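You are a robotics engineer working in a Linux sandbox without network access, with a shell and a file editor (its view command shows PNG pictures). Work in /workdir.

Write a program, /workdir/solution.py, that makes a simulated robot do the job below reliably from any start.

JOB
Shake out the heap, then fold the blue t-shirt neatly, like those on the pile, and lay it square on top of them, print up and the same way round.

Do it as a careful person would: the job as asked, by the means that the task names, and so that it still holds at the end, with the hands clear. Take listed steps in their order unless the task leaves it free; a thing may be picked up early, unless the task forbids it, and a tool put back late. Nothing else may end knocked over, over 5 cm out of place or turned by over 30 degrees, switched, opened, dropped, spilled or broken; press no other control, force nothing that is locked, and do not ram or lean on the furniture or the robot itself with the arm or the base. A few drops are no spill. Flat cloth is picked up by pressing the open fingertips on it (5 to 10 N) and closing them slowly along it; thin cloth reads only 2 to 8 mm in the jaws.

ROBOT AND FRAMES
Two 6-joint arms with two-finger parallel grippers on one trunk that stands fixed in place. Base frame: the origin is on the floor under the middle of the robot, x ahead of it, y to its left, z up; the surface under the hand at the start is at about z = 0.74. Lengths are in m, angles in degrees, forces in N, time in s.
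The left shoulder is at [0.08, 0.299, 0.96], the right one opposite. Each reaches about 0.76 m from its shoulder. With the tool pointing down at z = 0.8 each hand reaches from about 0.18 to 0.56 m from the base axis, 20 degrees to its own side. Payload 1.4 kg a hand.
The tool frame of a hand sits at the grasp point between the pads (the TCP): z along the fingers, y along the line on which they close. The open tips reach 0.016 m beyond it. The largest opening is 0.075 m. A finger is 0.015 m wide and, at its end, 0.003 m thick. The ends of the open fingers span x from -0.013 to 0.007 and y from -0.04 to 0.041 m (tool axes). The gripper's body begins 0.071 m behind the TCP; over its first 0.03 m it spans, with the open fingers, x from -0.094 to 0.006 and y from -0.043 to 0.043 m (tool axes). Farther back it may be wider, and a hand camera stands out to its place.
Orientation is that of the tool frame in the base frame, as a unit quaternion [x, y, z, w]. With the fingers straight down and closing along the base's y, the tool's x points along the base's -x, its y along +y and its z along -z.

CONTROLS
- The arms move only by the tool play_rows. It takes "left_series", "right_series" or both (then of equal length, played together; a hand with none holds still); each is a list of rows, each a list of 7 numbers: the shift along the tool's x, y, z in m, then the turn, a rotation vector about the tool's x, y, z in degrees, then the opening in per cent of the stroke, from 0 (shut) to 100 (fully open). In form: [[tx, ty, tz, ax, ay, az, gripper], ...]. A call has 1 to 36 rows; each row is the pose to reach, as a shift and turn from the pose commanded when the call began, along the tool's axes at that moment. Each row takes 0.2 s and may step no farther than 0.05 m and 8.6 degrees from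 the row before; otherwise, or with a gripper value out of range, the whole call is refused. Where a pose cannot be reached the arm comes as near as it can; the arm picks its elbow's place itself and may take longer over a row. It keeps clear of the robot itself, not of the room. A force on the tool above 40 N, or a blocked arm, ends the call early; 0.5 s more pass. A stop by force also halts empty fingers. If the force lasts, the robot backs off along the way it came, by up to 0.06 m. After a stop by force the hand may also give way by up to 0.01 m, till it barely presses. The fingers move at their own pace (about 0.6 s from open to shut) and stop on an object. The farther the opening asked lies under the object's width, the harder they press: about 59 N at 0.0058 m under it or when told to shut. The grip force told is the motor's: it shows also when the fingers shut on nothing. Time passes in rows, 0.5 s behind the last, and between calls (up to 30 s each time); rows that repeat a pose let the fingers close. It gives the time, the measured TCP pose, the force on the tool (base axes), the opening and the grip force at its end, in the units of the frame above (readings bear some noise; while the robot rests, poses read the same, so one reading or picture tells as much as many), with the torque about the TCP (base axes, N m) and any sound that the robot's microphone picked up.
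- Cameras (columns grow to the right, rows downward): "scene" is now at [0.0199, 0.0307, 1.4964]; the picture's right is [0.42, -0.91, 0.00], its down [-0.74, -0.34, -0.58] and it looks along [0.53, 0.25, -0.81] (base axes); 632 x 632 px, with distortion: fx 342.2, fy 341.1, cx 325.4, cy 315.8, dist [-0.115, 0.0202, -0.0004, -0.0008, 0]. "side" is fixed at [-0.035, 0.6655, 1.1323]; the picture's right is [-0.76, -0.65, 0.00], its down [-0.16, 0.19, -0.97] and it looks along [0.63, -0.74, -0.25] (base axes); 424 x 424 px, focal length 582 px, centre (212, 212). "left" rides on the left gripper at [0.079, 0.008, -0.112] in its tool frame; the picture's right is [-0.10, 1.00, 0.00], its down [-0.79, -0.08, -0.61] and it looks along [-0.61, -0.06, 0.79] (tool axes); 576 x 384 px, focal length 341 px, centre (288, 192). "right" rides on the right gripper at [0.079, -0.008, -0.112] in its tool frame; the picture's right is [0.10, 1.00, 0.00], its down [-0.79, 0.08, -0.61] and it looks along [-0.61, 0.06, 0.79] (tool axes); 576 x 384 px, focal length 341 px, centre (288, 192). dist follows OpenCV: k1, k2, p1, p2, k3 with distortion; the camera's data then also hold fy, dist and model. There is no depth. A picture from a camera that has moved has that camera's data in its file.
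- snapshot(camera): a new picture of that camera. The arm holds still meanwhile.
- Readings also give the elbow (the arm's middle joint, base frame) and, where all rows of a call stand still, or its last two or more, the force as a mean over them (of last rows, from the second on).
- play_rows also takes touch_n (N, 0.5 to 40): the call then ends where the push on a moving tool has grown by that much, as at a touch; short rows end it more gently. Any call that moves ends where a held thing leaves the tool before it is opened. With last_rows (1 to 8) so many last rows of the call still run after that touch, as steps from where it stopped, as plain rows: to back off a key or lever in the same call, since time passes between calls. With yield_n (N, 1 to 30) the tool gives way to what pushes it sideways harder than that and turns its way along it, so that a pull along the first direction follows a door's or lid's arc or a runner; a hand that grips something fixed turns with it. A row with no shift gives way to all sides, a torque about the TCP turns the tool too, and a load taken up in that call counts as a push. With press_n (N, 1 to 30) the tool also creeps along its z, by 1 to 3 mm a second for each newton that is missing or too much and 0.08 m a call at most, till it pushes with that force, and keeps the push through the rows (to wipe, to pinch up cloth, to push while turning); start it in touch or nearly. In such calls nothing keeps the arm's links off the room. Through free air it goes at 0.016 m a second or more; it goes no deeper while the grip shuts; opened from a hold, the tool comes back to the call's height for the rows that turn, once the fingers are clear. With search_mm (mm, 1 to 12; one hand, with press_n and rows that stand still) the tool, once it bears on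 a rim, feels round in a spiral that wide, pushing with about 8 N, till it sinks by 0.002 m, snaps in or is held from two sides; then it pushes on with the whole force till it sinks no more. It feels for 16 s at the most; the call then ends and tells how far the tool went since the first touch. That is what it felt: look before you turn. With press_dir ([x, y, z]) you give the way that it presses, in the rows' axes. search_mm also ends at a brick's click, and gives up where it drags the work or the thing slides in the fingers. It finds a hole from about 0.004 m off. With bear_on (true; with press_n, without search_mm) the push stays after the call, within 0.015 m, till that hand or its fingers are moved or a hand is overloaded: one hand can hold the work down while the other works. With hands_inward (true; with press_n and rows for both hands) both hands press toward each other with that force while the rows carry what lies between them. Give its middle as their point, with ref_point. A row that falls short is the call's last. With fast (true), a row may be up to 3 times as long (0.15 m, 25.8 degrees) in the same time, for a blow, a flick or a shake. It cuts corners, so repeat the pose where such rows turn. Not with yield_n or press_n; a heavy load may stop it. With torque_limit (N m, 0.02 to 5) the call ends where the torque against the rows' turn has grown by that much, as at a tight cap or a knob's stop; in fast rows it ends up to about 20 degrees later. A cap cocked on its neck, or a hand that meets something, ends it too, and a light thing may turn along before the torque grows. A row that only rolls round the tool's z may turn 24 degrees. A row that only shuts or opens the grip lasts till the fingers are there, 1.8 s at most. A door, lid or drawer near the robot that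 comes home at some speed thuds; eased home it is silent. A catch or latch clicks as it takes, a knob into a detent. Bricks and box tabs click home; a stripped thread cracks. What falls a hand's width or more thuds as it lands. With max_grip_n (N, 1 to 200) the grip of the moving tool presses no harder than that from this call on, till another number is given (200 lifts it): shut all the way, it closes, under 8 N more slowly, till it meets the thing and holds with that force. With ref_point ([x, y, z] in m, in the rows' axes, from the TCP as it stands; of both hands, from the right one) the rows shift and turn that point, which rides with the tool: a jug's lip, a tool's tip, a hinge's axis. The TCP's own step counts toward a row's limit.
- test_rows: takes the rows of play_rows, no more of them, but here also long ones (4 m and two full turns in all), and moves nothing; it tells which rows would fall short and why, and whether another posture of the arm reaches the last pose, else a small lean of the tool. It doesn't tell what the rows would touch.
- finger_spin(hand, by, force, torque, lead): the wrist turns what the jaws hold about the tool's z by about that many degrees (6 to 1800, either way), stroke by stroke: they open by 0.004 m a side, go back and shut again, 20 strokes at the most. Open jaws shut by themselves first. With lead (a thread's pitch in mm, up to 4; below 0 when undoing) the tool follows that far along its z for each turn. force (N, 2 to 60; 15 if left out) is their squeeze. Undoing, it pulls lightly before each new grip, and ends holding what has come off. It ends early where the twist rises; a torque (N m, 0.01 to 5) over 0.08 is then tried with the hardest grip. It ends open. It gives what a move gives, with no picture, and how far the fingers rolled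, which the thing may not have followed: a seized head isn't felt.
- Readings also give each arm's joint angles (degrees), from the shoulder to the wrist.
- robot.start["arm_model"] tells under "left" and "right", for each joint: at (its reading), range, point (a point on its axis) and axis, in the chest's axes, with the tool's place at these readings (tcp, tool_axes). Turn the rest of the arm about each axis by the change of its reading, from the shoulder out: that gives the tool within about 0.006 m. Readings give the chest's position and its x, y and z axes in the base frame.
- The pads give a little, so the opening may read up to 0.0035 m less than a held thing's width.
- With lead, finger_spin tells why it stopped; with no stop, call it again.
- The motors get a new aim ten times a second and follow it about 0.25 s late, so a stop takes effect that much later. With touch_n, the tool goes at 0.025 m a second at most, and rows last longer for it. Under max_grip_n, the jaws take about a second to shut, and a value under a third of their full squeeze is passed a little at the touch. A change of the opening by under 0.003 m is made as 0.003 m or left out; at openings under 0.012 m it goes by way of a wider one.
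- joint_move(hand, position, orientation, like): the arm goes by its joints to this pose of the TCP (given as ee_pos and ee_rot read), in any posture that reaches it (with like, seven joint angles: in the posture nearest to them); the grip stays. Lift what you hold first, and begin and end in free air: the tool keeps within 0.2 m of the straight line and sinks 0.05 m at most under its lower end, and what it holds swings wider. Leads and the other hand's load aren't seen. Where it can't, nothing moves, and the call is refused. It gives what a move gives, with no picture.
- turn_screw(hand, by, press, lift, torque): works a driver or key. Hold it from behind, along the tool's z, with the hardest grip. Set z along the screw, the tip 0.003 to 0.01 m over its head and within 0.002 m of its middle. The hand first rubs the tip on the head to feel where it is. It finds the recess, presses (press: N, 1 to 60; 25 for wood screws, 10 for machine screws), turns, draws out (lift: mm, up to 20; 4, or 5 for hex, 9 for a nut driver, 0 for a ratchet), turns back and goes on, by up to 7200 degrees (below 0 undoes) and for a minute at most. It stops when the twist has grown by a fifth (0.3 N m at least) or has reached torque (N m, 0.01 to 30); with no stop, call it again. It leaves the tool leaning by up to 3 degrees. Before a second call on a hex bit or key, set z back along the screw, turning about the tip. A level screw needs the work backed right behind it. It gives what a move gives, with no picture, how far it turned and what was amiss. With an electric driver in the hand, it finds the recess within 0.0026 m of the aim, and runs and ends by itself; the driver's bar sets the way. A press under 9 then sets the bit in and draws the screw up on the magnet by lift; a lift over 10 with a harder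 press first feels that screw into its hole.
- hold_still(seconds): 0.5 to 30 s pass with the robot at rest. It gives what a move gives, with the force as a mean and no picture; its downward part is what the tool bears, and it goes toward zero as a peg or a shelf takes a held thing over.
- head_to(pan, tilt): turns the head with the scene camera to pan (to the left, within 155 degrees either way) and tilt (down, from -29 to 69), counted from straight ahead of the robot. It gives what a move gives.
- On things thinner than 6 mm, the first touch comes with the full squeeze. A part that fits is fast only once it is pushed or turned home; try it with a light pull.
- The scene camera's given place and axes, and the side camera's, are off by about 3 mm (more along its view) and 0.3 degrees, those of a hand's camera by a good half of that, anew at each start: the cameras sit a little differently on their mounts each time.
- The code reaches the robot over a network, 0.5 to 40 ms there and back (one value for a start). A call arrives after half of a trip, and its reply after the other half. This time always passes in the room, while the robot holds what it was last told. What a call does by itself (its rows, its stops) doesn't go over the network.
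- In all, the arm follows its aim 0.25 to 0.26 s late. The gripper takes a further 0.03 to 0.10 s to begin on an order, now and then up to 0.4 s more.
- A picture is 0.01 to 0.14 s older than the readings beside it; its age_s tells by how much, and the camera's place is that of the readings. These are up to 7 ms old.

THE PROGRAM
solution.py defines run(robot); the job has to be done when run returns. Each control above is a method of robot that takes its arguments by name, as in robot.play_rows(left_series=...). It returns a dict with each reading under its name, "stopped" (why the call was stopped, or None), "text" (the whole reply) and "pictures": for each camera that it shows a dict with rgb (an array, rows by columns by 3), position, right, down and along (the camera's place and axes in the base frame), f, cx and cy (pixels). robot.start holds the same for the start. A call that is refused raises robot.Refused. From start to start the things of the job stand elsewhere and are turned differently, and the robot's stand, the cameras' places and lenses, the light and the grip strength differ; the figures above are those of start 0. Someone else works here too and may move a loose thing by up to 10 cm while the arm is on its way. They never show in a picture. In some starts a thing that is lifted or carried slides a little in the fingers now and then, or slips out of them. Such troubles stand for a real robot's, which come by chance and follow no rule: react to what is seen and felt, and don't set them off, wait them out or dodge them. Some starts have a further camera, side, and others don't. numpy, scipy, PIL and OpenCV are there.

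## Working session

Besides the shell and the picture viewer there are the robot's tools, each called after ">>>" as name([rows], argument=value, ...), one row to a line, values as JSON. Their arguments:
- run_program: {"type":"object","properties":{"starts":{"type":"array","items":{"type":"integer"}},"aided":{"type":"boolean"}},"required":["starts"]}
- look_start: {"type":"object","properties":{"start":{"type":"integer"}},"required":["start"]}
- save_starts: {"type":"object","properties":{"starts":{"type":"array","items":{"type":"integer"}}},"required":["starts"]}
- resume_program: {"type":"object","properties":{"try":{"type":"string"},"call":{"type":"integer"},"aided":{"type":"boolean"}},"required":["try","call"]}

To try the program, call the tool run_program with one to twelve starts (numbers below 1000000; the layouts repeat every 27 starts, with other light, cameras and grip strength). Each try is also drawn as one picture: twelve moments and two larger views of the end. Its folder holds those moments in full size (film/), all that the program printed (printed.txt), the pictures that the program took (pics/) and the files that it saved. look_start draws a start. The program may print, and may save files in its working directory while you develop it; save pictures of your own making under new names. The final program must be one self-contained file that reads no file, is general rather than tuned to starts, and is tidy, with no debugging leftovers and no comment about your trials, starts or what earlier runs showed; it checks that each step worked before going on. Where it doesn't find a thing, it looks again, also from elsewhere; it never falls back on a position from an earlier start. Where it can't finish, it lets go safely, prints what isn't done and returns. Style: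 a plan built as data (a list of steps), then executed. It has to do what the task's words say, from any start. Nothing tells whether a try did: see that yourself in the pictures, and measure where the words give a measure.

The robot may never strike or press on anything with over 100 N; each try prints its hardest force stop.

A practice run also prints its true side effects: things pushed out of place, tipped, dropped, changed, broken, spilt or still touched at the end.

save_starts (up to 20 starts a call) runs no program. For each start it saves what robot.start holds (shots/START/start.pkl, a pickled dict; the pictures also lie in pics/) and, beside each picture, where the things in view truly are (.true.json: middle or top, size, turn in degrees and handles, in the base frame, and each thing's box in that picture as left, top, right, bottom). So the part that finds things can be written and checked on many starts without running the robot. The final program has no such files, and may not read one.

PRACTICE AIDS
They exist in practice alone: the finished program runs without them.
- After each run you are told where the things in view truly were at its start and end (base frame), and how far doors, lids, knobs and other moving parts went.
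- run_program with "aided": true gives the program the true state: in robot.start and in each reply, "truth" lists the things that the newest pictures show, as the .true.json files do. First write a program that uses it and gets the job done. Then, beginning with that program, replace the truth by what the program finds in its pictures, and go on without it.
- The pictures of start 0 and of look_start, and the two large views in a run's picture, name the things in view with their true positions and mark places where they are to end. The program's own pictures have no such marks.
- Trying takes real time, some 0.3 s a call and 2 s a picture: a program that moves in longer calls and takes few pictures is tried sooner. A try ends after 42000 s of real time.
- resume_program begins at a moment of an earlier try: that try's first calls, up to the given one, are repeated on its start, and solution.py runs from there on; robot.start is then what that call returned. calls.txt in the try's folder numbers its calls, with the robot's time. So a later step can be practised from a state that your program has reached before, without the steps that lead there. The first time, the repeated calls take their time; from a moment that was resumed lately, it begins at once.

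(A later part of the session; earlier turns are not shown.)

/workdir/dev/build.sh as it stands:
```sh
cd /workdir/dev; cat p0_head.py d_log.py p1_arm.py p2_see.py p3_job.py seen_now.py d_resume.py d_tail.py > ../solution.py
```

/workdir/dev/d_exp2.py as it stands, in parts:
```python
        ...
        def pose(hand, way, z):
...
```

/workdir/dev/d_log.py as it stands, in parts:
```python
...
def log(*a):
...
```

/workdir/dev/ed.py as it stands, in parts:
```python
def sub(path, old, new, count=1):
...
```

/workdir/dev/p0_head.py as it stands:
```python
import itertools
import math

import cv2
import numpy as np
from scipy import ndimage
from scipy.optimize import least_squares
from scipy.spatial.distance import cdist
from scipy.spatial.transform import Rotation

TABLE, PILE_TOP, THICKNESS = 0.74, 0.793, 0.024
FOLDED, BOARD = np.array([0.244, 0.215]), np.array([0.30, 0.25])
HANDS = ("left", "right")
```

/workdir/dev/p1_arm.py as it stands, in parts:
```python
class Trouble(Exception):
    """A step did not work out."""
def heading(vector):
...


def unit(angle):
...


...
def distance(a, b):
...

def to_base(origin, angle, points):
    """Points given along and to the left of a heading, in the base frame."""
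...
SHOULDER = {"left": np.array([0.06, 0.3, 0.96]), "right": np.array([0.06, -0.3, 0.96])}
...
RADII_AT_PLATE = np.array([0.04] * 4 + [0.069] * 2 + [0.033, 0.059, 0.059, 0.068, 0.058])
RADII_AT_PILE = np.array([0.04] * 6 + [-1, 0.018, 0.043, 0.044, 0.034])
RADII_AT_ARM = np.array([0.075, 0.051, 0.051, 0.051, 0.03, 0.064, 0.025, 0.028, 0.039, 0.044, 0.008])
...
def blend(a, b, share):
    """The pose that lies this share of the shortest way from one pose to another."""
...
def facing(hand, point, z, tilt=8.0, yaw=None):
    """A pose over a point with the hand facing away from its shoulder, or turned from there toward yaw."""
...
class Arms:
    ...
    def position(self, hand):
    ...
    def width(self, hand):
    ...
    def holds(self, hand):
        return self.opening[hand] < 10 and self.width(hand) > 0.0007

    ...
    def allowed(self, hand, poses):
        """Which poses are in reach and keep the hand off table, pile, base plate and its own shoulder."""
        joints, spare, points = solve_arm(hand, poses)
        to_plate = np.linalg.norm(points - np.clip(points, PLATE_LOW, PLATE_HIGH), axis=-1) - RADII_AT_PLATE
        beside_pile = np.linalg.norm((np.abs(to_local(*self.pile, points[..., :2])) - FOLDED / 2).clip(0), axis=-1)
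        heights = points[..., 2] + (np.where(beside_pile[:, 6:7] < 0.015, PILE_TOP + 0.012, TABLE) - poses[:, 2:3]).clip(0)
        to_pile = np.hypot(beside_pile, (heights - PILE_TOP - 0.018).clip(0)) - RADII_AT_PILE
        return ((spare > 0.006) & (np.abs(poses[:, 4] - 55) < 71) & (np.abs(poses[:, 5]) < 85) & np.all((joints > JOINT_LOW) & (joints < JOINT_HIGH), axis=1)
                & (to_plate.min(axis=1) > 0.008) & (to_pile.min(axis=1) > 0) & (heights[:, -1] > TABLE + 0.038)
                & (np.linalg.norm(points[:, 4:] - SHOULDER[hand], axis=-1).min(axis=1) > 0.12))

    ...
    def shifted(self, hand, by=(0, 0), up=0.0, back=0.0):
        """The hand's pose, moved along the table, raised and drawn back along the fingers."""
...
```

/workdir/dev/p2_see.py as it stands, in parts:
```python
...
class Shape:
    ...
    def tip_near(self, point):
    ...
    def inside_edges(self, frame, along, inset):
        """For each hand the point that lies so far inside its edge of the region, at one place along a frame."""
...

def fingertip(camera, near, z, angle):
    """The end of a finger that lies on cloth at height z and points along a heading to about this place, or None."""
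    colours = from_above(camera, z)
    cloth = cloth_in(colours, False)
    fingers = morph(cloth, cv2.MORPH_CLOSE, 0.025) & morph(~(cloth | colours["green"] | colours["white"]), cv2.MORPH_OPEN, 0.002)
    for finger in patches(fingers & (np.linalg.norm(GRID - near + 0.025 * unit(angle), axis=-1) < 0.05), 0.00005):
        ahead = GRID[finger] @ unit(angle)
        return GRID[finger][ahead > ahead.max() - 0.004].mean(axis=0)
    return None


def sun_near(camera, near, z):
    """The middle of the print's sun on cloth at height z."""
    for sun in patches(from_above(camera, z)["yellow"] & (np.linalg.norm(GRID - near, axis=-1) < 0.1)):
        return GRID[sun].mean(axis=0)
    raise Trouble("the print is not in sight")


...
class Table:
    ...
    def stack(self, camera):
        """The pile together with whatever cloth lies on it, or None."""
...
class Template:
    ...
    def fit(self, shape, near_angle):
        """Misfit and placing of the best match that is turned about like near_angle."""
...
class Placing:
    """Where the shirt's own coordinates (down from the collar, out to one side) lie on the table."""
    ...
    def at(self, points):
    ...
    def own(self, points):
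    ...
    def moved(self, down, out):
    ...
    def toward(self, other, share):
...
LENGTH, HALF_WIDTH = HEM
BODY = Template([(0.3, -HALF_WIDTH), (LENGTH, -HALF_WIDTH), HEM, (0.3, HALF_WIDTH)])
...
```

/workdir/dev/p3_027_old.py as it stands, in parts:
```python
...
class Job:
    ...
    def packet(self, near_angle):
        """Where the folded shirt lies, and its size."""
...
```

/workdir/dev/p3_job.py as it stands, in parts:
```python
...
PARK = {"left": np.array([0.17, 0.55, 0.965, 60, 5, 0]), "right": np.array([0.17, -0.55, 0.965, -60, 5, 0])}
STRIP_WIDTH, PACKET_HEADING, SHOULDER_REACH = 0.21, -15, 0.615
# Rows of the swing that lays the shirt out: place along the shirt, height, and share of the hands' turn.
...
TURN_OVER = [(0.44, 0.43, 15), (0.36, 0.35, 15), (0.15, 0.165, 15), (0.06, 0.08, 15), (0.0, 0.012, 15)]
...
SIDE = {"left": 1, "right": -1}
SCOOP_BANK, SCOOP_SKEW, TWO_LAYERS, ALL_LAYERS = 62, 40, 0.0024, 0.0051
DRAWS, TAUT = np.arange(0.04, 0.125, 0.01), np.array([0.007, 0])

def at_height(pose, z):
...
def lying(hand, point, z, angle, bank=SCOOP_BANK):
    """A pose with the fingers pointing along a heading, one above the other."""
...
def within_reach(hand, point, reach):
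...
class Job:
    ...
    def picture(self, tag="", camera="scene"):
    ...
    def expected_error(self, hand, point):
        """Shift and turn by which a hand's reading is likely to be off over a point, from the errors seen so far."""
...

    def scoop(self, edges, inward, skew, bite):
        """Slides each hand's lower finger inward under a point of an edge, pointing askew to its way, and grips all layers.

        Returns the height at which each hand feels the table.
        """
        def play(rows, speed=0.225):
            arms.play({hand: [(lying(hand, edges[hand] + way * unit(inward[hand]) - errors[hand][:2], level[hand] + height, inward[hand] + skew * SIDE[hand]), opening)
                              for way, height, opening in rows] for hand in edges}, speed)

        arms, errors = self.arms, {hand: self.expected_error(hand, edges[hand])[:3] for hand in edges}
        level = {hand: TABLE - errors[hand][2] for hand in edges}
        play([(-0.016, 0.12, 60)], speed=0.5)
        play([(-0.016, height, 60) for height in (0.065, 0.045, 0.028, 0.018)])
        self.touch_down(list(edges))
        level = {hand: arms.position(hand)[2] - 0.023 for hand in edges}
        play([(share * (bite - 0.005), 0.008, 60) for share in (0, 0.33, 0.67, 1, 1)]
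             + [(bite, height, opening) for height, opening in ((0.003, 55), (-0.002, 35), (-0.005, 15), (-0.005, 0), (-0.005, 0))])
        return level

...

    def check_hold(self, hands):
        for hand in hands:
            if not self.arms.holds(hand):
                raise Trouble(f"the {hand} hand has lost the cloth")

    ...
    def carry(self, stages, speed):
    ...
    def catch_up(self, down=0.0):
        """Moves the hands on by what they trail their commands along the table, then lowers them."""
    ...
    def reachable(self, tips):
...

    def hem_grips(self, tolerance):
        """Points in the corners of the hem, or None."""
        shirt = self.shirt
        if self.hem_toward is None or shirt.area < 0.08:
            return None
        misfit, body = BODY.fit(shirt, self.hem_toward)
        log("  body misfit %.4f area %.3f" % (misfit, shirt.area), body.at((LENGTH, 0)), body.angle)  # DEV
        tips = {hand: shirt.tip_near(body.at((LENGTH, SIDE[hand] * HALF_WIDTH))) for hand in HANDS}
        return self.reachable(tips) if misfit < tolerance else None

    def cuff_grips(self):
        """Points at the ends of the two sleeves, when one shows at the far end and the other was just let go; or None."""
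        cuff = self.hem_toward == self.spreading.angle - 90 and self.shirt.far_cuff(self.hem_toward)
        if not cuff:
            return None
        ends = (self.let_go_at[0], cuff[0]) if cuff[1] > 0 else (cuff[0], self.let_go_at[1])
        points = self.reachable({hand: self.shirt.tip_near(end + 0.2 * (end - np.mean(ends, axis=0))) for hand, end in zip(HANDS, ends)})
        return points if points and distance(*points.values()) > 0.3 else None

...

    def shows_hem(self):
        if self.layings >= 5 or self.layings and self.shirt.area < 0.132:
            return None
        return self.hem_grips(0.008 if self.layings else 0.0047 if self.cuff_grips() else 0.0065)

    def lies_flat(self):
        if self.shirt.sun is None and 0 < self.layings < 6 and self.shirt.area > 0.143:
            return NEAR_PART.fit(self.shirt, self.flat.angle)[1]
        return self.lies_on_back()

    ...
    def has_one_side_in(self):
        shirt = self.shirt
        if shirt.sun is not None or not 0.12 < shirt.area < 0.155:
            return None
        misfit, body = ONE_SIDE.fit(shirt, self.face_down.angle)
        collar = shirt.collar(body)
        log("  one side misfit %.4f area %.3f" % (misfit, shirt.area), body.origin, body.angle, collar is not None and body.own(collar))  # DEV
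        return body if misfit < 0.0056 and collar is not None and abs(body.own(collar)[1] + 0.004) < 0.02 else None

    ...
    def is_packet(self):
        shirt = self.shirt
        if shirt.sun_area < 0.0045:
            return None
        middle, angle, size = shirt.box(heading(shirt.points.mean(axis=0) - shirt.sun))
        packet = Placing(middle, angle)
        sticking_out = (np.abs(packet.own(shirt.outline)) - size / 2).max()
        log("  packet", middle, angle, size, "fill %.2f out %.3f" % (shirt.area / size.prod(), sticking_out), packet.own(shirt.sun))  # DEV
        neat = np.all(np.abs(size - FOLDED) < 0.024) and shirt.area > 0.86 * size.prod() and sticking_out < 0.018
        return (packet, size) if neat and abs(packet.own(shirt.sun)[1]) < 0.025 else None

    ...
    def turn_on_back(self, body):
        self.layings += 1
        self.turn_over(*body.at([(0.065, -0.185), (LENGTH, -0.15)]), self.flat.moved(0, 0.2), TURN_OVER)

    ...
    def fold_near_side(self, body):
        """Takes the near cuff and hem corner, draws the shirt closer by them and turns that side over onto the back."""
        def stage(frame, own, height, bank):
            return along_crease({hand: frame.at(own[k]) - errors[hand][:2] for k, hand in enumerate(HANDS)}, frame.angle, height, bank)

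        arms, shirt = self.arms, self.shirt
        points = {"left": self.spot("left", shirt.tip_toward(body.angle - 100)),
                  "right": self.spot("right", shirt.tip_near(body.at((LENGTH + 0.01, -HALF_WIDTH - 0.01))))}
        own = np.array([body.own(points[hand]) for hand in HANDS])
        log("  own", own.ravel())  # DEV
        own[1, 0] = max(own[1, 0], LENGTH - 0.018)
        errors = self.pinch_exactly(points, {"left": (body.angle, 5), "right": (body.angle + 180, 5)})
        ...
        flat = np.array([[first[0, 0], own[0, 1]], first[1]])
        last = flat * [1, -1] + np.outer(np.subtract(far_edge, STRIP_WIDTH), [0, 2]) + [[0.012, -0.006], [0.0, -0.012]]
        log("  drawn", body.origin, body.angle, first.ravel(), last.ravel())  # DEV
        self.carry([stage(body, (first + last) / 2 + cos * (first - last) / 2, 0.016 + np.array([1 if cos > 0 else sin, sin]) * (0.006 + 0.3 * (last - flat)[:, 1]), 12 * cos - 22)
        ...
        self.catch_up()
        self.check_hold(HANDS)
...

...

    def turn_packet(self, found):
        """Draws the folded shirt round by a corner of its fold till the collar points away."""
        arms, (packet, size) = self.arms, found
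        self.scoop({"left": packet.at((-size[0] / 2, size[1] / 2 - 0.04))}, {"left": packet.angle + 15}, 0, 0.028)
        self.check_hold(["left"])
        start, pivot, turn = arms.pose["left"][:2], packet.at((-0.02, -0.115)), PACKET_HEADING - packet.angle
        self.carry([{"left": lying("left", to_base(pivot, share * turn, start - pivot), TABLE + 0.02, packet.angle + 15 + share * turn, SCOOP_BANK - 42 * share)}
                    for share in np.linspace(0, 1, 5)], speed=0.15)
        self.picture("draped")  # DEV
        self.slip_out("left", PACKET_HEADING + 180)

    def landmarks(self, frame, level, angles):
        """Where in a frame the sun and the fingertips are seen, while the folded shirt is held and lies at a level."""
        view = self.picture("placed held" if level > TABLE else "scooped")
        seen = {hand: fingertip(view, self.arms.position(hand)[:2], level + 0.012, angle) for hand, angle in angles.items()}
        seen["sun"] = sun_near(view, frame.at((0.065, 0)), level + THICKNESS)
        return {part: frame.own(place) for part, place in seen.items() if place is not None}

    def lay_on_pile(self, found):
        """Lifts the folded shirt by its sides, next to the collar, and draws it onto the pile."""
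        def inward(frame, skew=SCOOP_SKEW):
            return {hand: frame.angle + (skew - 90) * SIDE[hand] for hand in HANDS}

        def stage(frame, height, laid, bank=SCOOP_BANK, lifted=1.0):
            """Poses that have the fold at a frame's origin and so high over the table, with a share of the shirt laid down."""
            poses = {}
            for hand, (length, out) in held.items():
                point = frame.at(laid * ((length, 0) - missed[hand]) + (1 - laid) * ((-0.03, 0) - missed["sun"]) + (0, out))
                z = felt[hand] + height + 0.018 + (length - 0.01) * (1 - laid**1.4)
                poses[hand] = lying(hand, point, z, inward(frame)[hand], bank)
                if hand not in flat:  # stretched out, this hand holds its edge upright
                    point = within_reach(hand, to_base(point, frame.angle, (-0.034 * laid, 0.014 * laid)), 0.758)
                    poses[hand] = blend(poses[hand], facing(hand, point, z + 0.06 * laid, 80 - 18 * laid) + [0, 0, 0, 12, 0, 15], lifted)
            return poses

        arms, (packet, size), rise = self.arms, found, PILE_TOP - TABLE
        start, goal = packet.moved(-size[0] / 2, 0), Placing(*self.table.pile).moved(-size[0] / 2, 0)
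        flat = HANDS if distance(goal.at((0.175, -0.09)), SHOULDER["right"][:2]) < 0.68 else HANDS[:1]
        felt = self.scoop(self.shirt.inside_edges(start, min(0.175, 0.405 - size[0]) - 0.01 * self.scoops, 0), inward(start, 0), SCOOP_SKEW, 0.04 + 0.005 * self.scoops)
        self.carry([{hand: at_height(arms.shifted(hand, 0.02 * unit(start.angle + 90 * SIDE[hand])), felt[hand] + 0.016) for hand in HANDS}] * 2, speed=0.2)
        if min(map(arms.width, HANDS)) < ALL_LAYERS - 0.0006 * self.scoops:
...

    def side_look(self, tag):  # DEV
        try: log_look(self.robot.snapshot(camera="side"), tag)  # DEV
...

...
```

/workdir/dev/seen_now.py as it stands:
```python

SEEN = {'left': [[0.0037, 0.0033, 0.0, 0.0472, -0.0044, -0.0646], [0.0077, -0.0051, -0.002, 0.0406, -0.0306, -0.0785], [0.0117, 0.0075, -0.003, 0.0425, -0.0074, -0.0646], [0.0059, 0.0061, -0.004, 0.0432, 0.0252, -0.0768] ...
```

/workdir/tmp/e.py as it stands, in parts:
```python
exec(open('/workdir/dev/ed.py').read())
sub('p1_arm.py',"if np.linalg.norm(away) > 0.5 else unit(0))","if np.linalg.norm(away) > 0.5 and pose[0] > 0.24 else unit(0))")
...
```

```bash
cd /workdir && cp dev/p1_arm.py dev/p1_040_old.py && cp dev/p2_see.py dev/p2_040_old.py && cp dev/p3_job.py dev/p3_040_old.py && cat dev/ed.py && python3 - <<'E'
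exec(open('/workdir/dev/ed.py').read())
sub('p1_arm.py','RADII_AT_PILE = np.array([0.04] * 6 + [-1, 0.018, 0.043, 0.044, 0.034])','RADII_AT_PILE, RISES_AT_PILE = np.array([[0.04, 0.018]] * 6 + [[-1, 0], [0.018, 0.018], [0.062, 0], [0.06, 0], [0.034, 0.018]]).T')
sub('p1_arm.py','(heights - PILE_TOP - 0.018)','(heights - PILE_TOP - RISES_AT_PILE)')
s=open('/workdir/dev/p2_see.py').read()
a=s.index('def fingertip('); b=s.index('def sun_near(')
open('/workdir/dev/p2_see.py','w').write(s[:a]+s[b:])
f='p3_job.py'
sub(f,'STRIP_WIDTH, PACKET_HEADING, SHOULDER_REACH = 0.21, -15, 0.615','STRIP_WIDTH, PACKET_HEADING, SHOULDER_REACH = 0.21, -6, 0.615')
sub(f,'DRAWS, TAUT = np.arange(0.04, 0.125, 0.01), np.array([0.007, 0])','DRAWS, LANDING_DRIFT = np.arange(0.04, 0.125, 0.01), np.array([0.003, -0.009])')
s=open('/workdir/dev/p3_job.py').read()
def rep(a,b,new):
    global s
    i=s.index(a); j=s.index(b,i); s=s[:i]+new+s[j:]
rep('    def scoop(','    def check_hold(','''    def scoop(self, edges, inward, skew, bite, thickness):
        """Slides each hand's lower finger inward under a point of an edge, pointing askew to its way, and grips all layers.

        Returns the height at which each hand feels the table.
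        """
        def play(rows, speed=0.225):
            arms.play({hand: [(lying(hand, edges[hand] + way * unit(inward[hand]) - errors[hand][:2], level[hand] + height, inward[hand] + skew * SIDE[hand]), opening)
                              for way, height, opening in rows] for hand in edges}, speed)

        arms, errors = self.arms, {hand: self.expected_error(hand, edges[hand])[:3] for hand in edges}
        level = {hand: TABLE - errors[hand][2] for hand in edges}
        play([(-0.016, 0.12, 60)], speed=0.5)
        play([(-0.016, height, 60) for height in (0.065, 0.048, 0.036, 0.028, 0.022, 0.018)])
        self.touch_down(list(edges))
        level = {hand: arms.position(hand)[2] - 0.023 for hand in edges}
        try:
            play([(share * bite, 0.008, 60) for share in (-0.1, 0.15, 0.4, 0.65, 0.9, 0.9)]
                 + [(bite, height, opening) for height, opening in ((0.008, 50), (0.006, 30), (0.002, 10), (-0.002, 0), (-0.002, 0))])
            if min(map(arms.width, edges)) < thickness:
                self.picture("scooped")  # DEV
                raise Trouble("the fingers do not catch all layers")
        except Trouble:
            for hand in edges:
                self.slip_out(hand, inward[hand] + 180, 0.004)
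            raise
        return level

    def touch_down(self, hands):
        """Lowers each hand step by step till it sinks no more."""
        arms = self.arms
        for _ in range(5):
            heights = {hand: arms.position(hand)[2] for hand in hands}
            arms.play({hand: [(arms.shifted(hand, up=-0.007), None)] for hand in hands})
            hands = [hand for hand in hands if arms.position(hand)[2] < heights[hand] - 0.003]
            if not hands:
                return

    def lift_off(self, hand, rise):
        """Raises a hand step by step till it is read that much higher."""
        arms = self.arms
        goal = arms.position(hand)[2] + rise
        for _ in range(6):
            z = max(goal, arms.pose[hand][2] + goal - arms.position(hand)[2] + 0.002)
            arms.play({hand: [(at_height(arms.pose[hand], z), None)]})
            if arms.position(hand)[2] > goal - 0.003:
                return

    def slip_out(self, hand, angle, rise):
        """Raises the fingers that scooped an edge, opens them and draws them out along a heading."""
        self.lift_off(hand, rise)
        way = (0, 0), (0, 0), (0.005, 0.002), (0.025, 0.005), (0.055, 0.012), (0.07, 0.055)
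        self.arms.play({hand: [(self.arms.shifted(hand, out * unit(angle), up), 30) for out, up in way]})

''')
rep('    def hem_grips(','    def cuff_grips(','''    def hem_grips(self):
        """Points in the corners of the hem, or None."""
        shirt = self.shirt
        if self.hem_toward is None or shirt.area < 0.08:
            return None
        misfit, body = BODY.fit(shirt, self.hem_toward)
        log("  body misfit %.4f area %.3f" % (misfit, shirt.area), body.at((LENGTH, 0)), body.angle)  # DEV
        tips = {hand: shirt.tip_near(body.at((LENGTH, SIDE[hand] * HALF_WIDTH))) for hand in HANDS}
        return self.reachable(tips) if misfit < 0.0052 else None

''')
rep('    def shows_hem(','    def lies_flat(','''    def shows_hem(self):
        return (not self.layings or self.layings < 5 and self.shirt.area > 0.132) and self.hem_grips()

''')
rep('    def turn_packet(','    def side_look(','''    def turn_packet(self, found):
        """Draws the folded shirt round by a corner of its fold till the collar points away."""
        arms, (packet, size) = self.arms, found
        self.scoop({"left": packet.at((-size[0] / 2, size[1] / 2 - 0.04))}, {"left": packet.angle + 15}, 0, 0.028, ONE_LAYER)
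        start, pivot, turn = arms.pose["left"][:2], packet.at((-0.02, -0.115)), PACKET_HEADING - packet.angle
        self.carry([{"left": lying("left", to_base(pivot, share * turn, start - pivot), TABLE + 0.02, packet.angle + 15 + share * turn, SCOOP_BANK - 42 * share)}
                    for share in np.linspace(0, 1, 5)], speed=0.15)
        self.picture("draped")  # DEV
        self.slip_out("left", PACKET_HEADING + 180, 0.004)

    def lay_on_pile(self, found):
        """Lifts the folded shirt by its sides, next to the collar, and draws it onto the pile."""
        def inward(frame, skew=SCOOP_SKEW):
            return {hand: frame.angle + (skew - 90) * SIDE[hand] for hand in HANDS}

        def stage(frame, height, laid, bank=SCOOP_BANK, lifted=1.0):
            """Poses that have the fold at a frame's origin and so high over the table, with a share of the shirt laid down."""
            poses = {}
            for hand, (length, out) in held.items():
                point = frame.at((laid * length - (1 - laid) * 0.037, out))
                z = felt[hand] + height + 0.018 + (length - 0.003) * (1 - laid**1.4)
                poses[hand] = lying(hand, point, z, inward(frame)[hand], bank)
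                if hand not in flat:  # stretched out, this hand points away from its shoulder and curls its edge inward
                    curl = max(0.0, frame.angle - heading(point - SHOULDER[hand][:2])) * laid
                    point = within_reach(hand, to_base(point, frame.angle, (-0.014 * laid, 0.04 * laid)), 0.757)
                    poses[hand] = blend(poses[hand], facing(hand, point, z + 0.03 * laid, 80 - 20 * laid) + [0, 0, 0, 12 + curl / 2, 0, -1 - curl], lifted)
            return poses

        arms, (packet, size), rise = self.arms, found, PILE_TOP - TABLE
        start, goal = packet.moved(-size[0] / 2, 0), Placing(*self.table.pile).moved(-size[0] / 2, 0)
        flat = HANDS if distance(goal.at((0.175, -0.09)), SHOULDER["right"][:2]) < 0.68 else HANDS[:1]
        again, self.scoops = min(self.scoops, 3), self.scoops + 1
        edges = self.shirt.inside_edges(start, min(0.175, 0.405 - size[0]) - 0.01 * again, 0)
        felt = self.scoop(edges, inward(start, 0), SCOOP_SKEW, 0.04 + 0.005 * again, ALL_LAYERS - 0.0006 * again)
        self.carry([{hand: at_height(arms.shifted(hand, 0.02 * unit(start.angle + 90 * SIDE[hand])), felt[hand] + 0.016) for hand in HANDS}] * 2, speed=0.2)
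        sun = start.own(self.shirt.sun)
        start = start.moved(*start.own(sun_near(self.picture("scooped"), self.shirt.sun, TABLE + THICKNESS)) - sun)
        held, aim = {hand: start.own(arms.position(hand)[:2]) for hand in HANDS}, goal.moved(*-LANDING_DRIFT)
        log("  held", held, "sun", sun, felt)  # DEV
        self.carry([stage(start, 0, laid, lifted=1 - laid) for laid in (1, 0.7, 0.4)] + [stage(start.moved(0.09, 0), rise + 0.03, 0)], speed=0.2)
        self.bare_pile, self.sun_due = self.table.stack(self.view), goal.at(sun)
        self.carry([stage(start.moved(0.09, 0).toward(aim, share), rise + 0.03, 0) for share in (0.33, 0.67, 0.9, 1, 1)], speed=0.2)
        for tolerance in (0.011, 0.015, math.inf):
            self.check_hold(HANDS)
            self.picture("hanging")  # DEV
            self.carry([stage(aim, rise + 0.012 * laid, laid, SCOOP_BANK + 12 * laid) for laid in np.linspace(0, 1, 7)], speed=0.18)
            self.catch_up()
            self.carry([{hand: arms.shifted(hand, up=-0.025) for hand in flat}], speed=0.1)
            self.touch_down(flat)
            off = goal.own(sun_near(self.picture("placed held"), self.sun_due, PILE_TOP + THICKNESS)) - sun
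            log("  off", (off * 1000).round())  # DEV
            self.side_look("placed held")  # DEV
            if np.abs(off).max() < tolerance:
                break
            self.carry([{hand: arms.shifted(hand, up=0.04) for hand in HANDS}] + [stage(aim, rise + 0.025, laid) for laid in (0.7, 0.4, 0.1)], speed=0.2)
            aim = aim.moved(*-0.8 * off.clip(-0.03, 0.03))
            self.carry([stage(aim, rise + 0.03, 0)] * 3, speed=0.2)
        if "right" not in flat:
            arms.play({"right": [(None, 70)] * 2 + [(facing("right", within_reach("right", arms.pose["right"][:2] + out * unit(goal.angle - 70), 0.775), PILE_TOP + up, 80), None)
                                                  for out, up in ((0.04, 0.11), (0.06, 0.17))]}, speed=0.15)
            self.picture("placed held")  # DEV
        for hand in reversed(flat):
            self.slip_out(hand, goal.angle + 90 * SIDE[hand], 0.012)
            self.picture("placed held")  # DEV
        self.side_look("placed held")  # DEV

''')
open('/workdir/dev/p3_job.py','w').write(s)
sub(f,'SCOOP_BANK, SCOOP_SKEW, TWO_LAYERS, ALL_LAYERS = 62, 40, 0.0024, 0.0051','SCOOP_BANK, SCOOP_SKEW = 62, 40')
sub('p0_head.py','HANDS = ("left", "right")','ONE_LAYER, TWO_LAYERS, ALL_LAYERS = 0.0007, 0.0024, 0.0051  # the least that the jaws read on them\nHANDS = ("left", "right")')
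sub('p1_arm.py','self.width(hand) > 0.0007','self.width(hand) > ONE_LAYER')
sub(f,'abs(body.own(collar)[1] + 0.004) < 0.02','abs(body.own(collar)[1]) < 0.023')
sub(f,'''+ [[0.012, -0.006], [0.0, -0.012]]
''','''+ [[0.012, -0.002], [0.0, 0.004]]
        last[1, 1] = max(last[1, 1], first[1, 1] + 0.08)  # a narrower flap springs back
''')
sub(f,'if shirt.sun_area < 0.0045:\n            return None\n        middle','if shirt.sun_area < 0.0042:\n            return None\n        middle')
sub(f,'self.flat.moved(0, 0.2), TURN_OVER)','self.flat.moved(0, 0.2), TURN_OVER)')
E
sh dev/build.sh; python3 dev/mock2.py 0,25,16 2>&1 | tail -30; sed -n '/STEP turn it on/,/LOOK draping/p' runs/040_start198/log.txt | cut -c1-140 | tail -12
```

```text
def sub(path, old, new, count=1):
    path='/workdir/dev/'+path; s=open(path).read(); assert s.count(old)>=1,(path,old); assert count!=1 or s.count(old)==1,(path,old,'many'); open(path,'w').write(s.replace(old,new))
def between(path, a, b, new):
    path='/workdir/dev/'+path; s=open(path).read(); i=s.index(a); j=s.index(b,i) if b else len(s); open(path,'w').write(s[:i]+new+s[j:])
survey ok 2s cpu0.4 d0 a6 g35 | far ok 15s cpu0.2 d0 a29 g35 | near ok 15s cpu0.2 d0 a18 g35 | closer ok 9s cpu0.1 d0 a3 g35 | half ok 24s cpu0.3 d0 a22 g28 | turn ok 18s cpu0.1 d0 a10 g35 | pile ok 34s cpu0.3 d0 a8 g35 | LAYOUT 0 flat [0.47 0.37] -90.0 down [0.51 0.35] -78.0 strip [0.42 0.33] -78.0 pile [ 0.49 -0.31] 4
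survey ok 2s cpu0.4 d0 a8 g35 | far ok 18s cpu0.8 d30 a68 g35 | near ok 16s cpu0.5 d0 a55 g35 | closer ok 9s cpu0.1 d0 a12 g35 | half ok 24s cpu0.3 d6 a30 g35 | turn ok 18s cpu0.1 d15 a17 g35 | pile ok 39s cpu0.4 d15 a25 g35 | LAYOUT 25 flat [0.36 0.46] -72.0 down [0.43 0.45] -68.0 strip [0.36 0.38] -68.0 pile [ 0.72 -0.12] 52
survey ok 2s cpu0.4 d0 a6 g35 | far ok 15s cpu0.3 d0 a30 g35 | near ok 15s cpu0.3 d0 a22 g35 | closer ok 9s cpu0.1 d0 a6 g35 | half ok 24s cpu0.4 d0 a19 g35 | turn ok 18s cpu0.2 d0 a10 g35 | pile ok 36s cpu0.5 d15 a22 g35 | LAYOUT 16 flat [0.45 0.38] -88.0 down [0.49 0.37] -74.0 strip [0.4  0.34] -74.0 pile [ 0.5  -0.26] 25
  grips {'left': array([0.268, 0.278]), 'right': array([ 0.356, -0.088])} {'left': array([  0.263,   0.283,   0.738, -76.511,   5.   ,   0. 
  #171 t=305.6 real=8265 rows=7
      l [0.263 0.283 0.738] y-77 t5 b0 err=[ 5 -1  5] F=[ 2 -2  4] w=2.8
      r [ 0.35  -0.068  0.733] y103 t5 b0 err=[ 7  2 13] F=[ 2 -1  6] w=4.3
      TEXT ['stops so far: 1, the hardest at 44 N']
  #172 LOOK pinched {'centre': [0.469, 0.164, 0.745], 'top_z': 0.768, 'own_corners': [[0.636, -0.061, 0.742], [0.352, -0.09, 0.741], [0.226,
  #173 LOOK pinched {'centre': [0.469, 0.164, 0.745], 'top_z': 0.768, 'own_corners': [[0.636, -0.061, 0.742], [0.352, -0.09, 0.741], [0.226,
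  #174 t=308.4 real=8411 rows=8
      l [0.203 0.337 1.17 ] y-46 t35 b45 err=[ 1 -5 -4] F=[ 0  2 -5] w=2.8
      r [ 0.231 -0.039  1.17 ] y98 t23 b-33 err=[-1  5  0] F=[ 1 -4 -6] w=3.7
      TEXT ['stops so far: 1, the hardest at 44 N']
  #175 LOOK draping {'centre': [0.214, 0.17, 0.98], 'top_z': 1.178, 'own_corners': [[0.223, -0.092, 0.844], [0.234, -0.049, 1.142], [0.194, 
```

```bash
cd /workdir && python3 dev/seen.py 040_start214 120 | tail -3; grep -c "curl" solution.py
```

```text
{'left': array([ 0.013,  0.001,  0.007,  0.002, -0.033, -0.1  ]), 'right': array([ 0.013, -0.005, -0.002, -0.018,  0.005,  0.01 ])}
3
```

>>> resume_program(try="040_start214", call=120, aided=true)

```text
start 214: the program ran to its end; ended at 251 s after 32 calls; force stops 0; side effects: none; picture: runs/041_start214/film.png
truly, at the start (base frame, m): blue t-shirt middle [0.383, 0.284, 0.777], its own corners (two of the hem, then the upper outer ends) [[0.423, 0.341, 0.742], [0.412, 0.288, 0.742], [0.312, 0.199, 0.741], [0.348, 0.339, 0.745]], the middle of its top edge [0.355, 0.265, 0.797], 17% lying open
truly, at the end (base frame, m): blue t-shirt middle [0.694, -0.136, 0.808], its own corners (two of the hem, then the upper outer ends) [[0.71, -0.033, 0.795], [0.787, -0.101, 0.803], [0.693, -0.157, 0.805], [0.667, -0.155, 0.798]], the middle of its top edge [0.77, -0.047, 0.795], 28% lying open
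```

```bash
cd /workdir; python3 dev/judge.py 041; sed -n '/STEP lay it/,$p' runs/041_start214/log.txt | cut -c1-150; S=400 C=4 python3 dev/all.py 041 "scooped,hanging,placed held,placed held:side,final,inspect:hand" 214
```

```text
041_start214
   placed held corners [[-121, -90], [-103, 123], [102, -38], [110, 89]] neck [96 -6] hem [[76, 54], [65, -48]] high 89 mean 23
   placed held corners [[-126, -96], [-104, 123], [77, -110], [109, 90]] neck [100  -3] hem [[76, 54], [68, -49]] high 39 mean 14
   placed held corners [[-126, -96], [-105, 123], [77, -110], [109, 90]] neck [101  -3] hem [[76, 54], [68, -49]] high 39 mean 15
   final corners [[-126, -96], [-105, 123], [77, -110], [109, 90]] neck [101  -3] hem [[76, 54], [68, -49]] high 39 mean 15
STEP lay it on the pile t 210.8
  #6 t=214.6 real=1334 rows=7
      l [0.527 0.228 0.855] y22 t0 b-62 err=[-12   5  -6] F=[-4 -2  0] w=45.4
      r [ 0.451 -0.014  0.861] y-58 t0 b62 err=[-27  -8 -27] F=[-1 -1  0] w=44.6
  #7 t=216.5 real=1336 rows=7
      l [0.527 0.228 0.753] y22 t0 b-62 err=[-2  1  4] F=[-8 -3  3] w=45.4
      r [ 0.451 -0.014  0.759] y-58 t0 b62 err=[-5 -1  7] F=[-8 -5 10] w=44.3
  #8 t=217.3 real=1336 rows=1
      l [0.527 0.228 0.746] y22 t0 b-62 err=[-1  1  9] F=[-7 -2  6] w=45.4
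      r [ 0.451 -0.014  0.752] y-58 t0 b62 err=[-2  2 14] F=[-9 -6 12] w=44.3
  #9 t=220.0 real=1357 rows=11
      l [0.51  0.175 0.73 ] y22 t0 b-62 err=[ 4  2 13] F=[-3  1  4] w=6.1
      r [0.468 0.039 0.742] y-58 t0 b62 err=[ 3  1 13] F=[-3 -4  7] w=6.5
  #10 t=221.0 real=1368 rows=2
      l [0.516 0.194 0.748] y22 t0 b-62 err=[-4 -5 -5] F=[-3 -3  0] w=6.1
      r [0.462 0.02  0.76 ] y-58 t0 b62 err=[ 0  5 -2] F=[ 2  4 -6] w=6.5
  #11 LOOK scooped {'centre': [0.437, 0.122, 0.753], 'top_z': 0.778, 'own_corners': [[0.56, 0.147, 0.752], [0.508, 0.056, 0.75], [0.425, 0.123, 0.752]
  held {'left': array([0.153, 0.08 ]), 'right': array([ 0.156, -0.092])} sun [0.078 0.007] {'left': 0.7323610633773373, 'right': 0.7438232868653843}
  #12 t=226.3 real=1429 rows=23
      l [0.417 0.22  0.984] y22 t0 b-62 err=[ -4  -2 -13] F=[-2 -1 -4] w=6.1
      r [0.364 0.057 0.998] y62 t80 b-1 err=[-1  4 -5] F=[ 0  3 -5] w=6.5
  #13 t=230.2 real=1471 rows=16 gap=0.057
      l [ 0.546 -0.193  0.984] y79 t-6 b-62 err=[4 8 9] F=[-8 10 -3] w=5.0
      r [ 0.68  -0.3    0.998] y12 t80 b-1 err=[-9 11 -1] F=[-11   2  -2] w=6.5
  #14 LOOK hanging {'centre': [0.589, -0.247, 0.952], 'top_z': 1.035, 'own_corners': [[0.598, -0.17, 0.952], [0.682, -0.243, 0.987], [0.598, -0.259, 0
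  #15 t=233.4 real=1513 rows=13 gap=0.054
      l [ 0.665 -0.044  0.815] y91 t0 b-74 err=[-3 -1  3] F=[-1  0  2] w=5.0
      r [ 0.761 -0.135  0.857] y45 t60 b-41 err=[-4  0  2] F=[-14  -3   0] w=6.1
  #16 t=234.1 real=1523 rows=1 gap=0.058
      l [ 0.668 -0.043  0.815] y91 t0 b-74 err=[-3 -3  7] F=[-5  3  5] w=5.0
      r [ 0.765 -0.135  0.857] y45 t60 b-41 err=[-2  1  8] F=[-13  -3   3] w=6.1
  #17 t=235.1 real=1537 rows=2
      l [ 0.668 -0.043  0.79 ] y91 t0 b-74 err=[-3 -3  9] F=[-8  5  5] w=5.0
  #18 t=235.8 real=1549 rows=1
      l [ 0.668 -0.043  0.783] y91 t0 b-74 err=[-1 -4 14] F=[-8  5  5] w=5.0
  #19 LOOK placed held {'centre': [0.687, -0.134, 0.816], 'top_z': 0.882, 'own_corners': [[0.709, -0.033, 0.795], [0.783, -0.103, 0.825], [0.691, -0.1
  off [-7.  9.]
  #20 LOOK placed held {'centre': [0.687, -0.134, 0.816], 'top_z': 0.882, 'own_corners': [[0.709, -0.033, 0.795], [0.783, -0.103, 0.825], [0.691, -0.1
  #21 t=240.0 real=1600 rows=13
      r [ 0.821 -0.155  0.963] y11 t86 b0 err=[-2  5 18] F=[-18  -4   1] w=52.6
  #22 LOOK placed held {'centre': [0.694, -0.137, 0.807], 'top_z': 0.832, 'own_corners': [[0.71, -0.033, 0.795], [0.787, -0.101, 0.803], [0.693, -0.15
  #23 t=240.8 real=1609 rows=1
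      l [ 0.668 -0.043  0.809] y91 t0 b-74 err=[-2 -4 -9] F=[ 7 -6 -6] w=5.0
  #24 t=241.5 real=1618 rows=1
      l [ 0.668 -0.043  0.821] y91 t0 b-74 err=[ -3  -2 -12] F=[ 8 -6 -5] w=5.0
  #25 t=243.5 real=1634 rows=6
      l [0.613 0.001 0.876] y91 t0 b-74 err=[ 0 -4 -8] F=[ 4 -3 -1] w=23.0
  #26 LOOK placed held {'centre': [0.694, -0.136, 0.808], 'top_z': 0.832, 'own_corners': [[0.71, -0.033, 0.795], [0.787, -0.101, 0.803], [0.693, -0.15
  #27 LOOK placed held {'centre': [0.694, -0.136, 0.808], 'top_z': 0.832, 'own_corners': [[0.71, -0.033, 0.795], [0.787, -0.101, 0.803], [0.693, -0.15
  #28 t=245.9 real=1639 rows=8
      l [0.17  0.55  0.965] y60 t5 b0 err=[11  0 -1] F=[-2 -5 -3] w=37.8
      r [ 0.17  -0.55   0.965] y-60 t5 b0 err=[ -4 -11  -2] F=[-3  5 -3] w=37.4
  #29 LOOK final {'centre': [0.694, -0.136, 0.808], 'top_z': 0.832, 'own_corners': [[0.71, -0.033, 0.795], [0.787, -0.101, 0.803], [0.693, -0.157, 0.8
  stack overhang 0.008 sun 0.0050 [-0.009  0.008]
  #30 t=248.9 real=1642 rows=11
      l [ 0.597 -0.048  0.87 ] y-33 t50 b0 err=[-4  1  4] F=[ 0 -1  1] w=37.8
  #31 LOOK inspect {'centre': [0.694, -0.136, 0.808], 'top_z': 0.832, 'own_corners': [[0.71, -0.033, 0.795], [0.787, -0.101, 0.803], [0.693, -0.157, 0
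  #32 t=251.1 real=1644 rows=8
      l [0.17  0.55  0.965] y60 t5 b0 err=[ 6 10  1] F=[-3  0 -3] w=37.8
END 251.1
```

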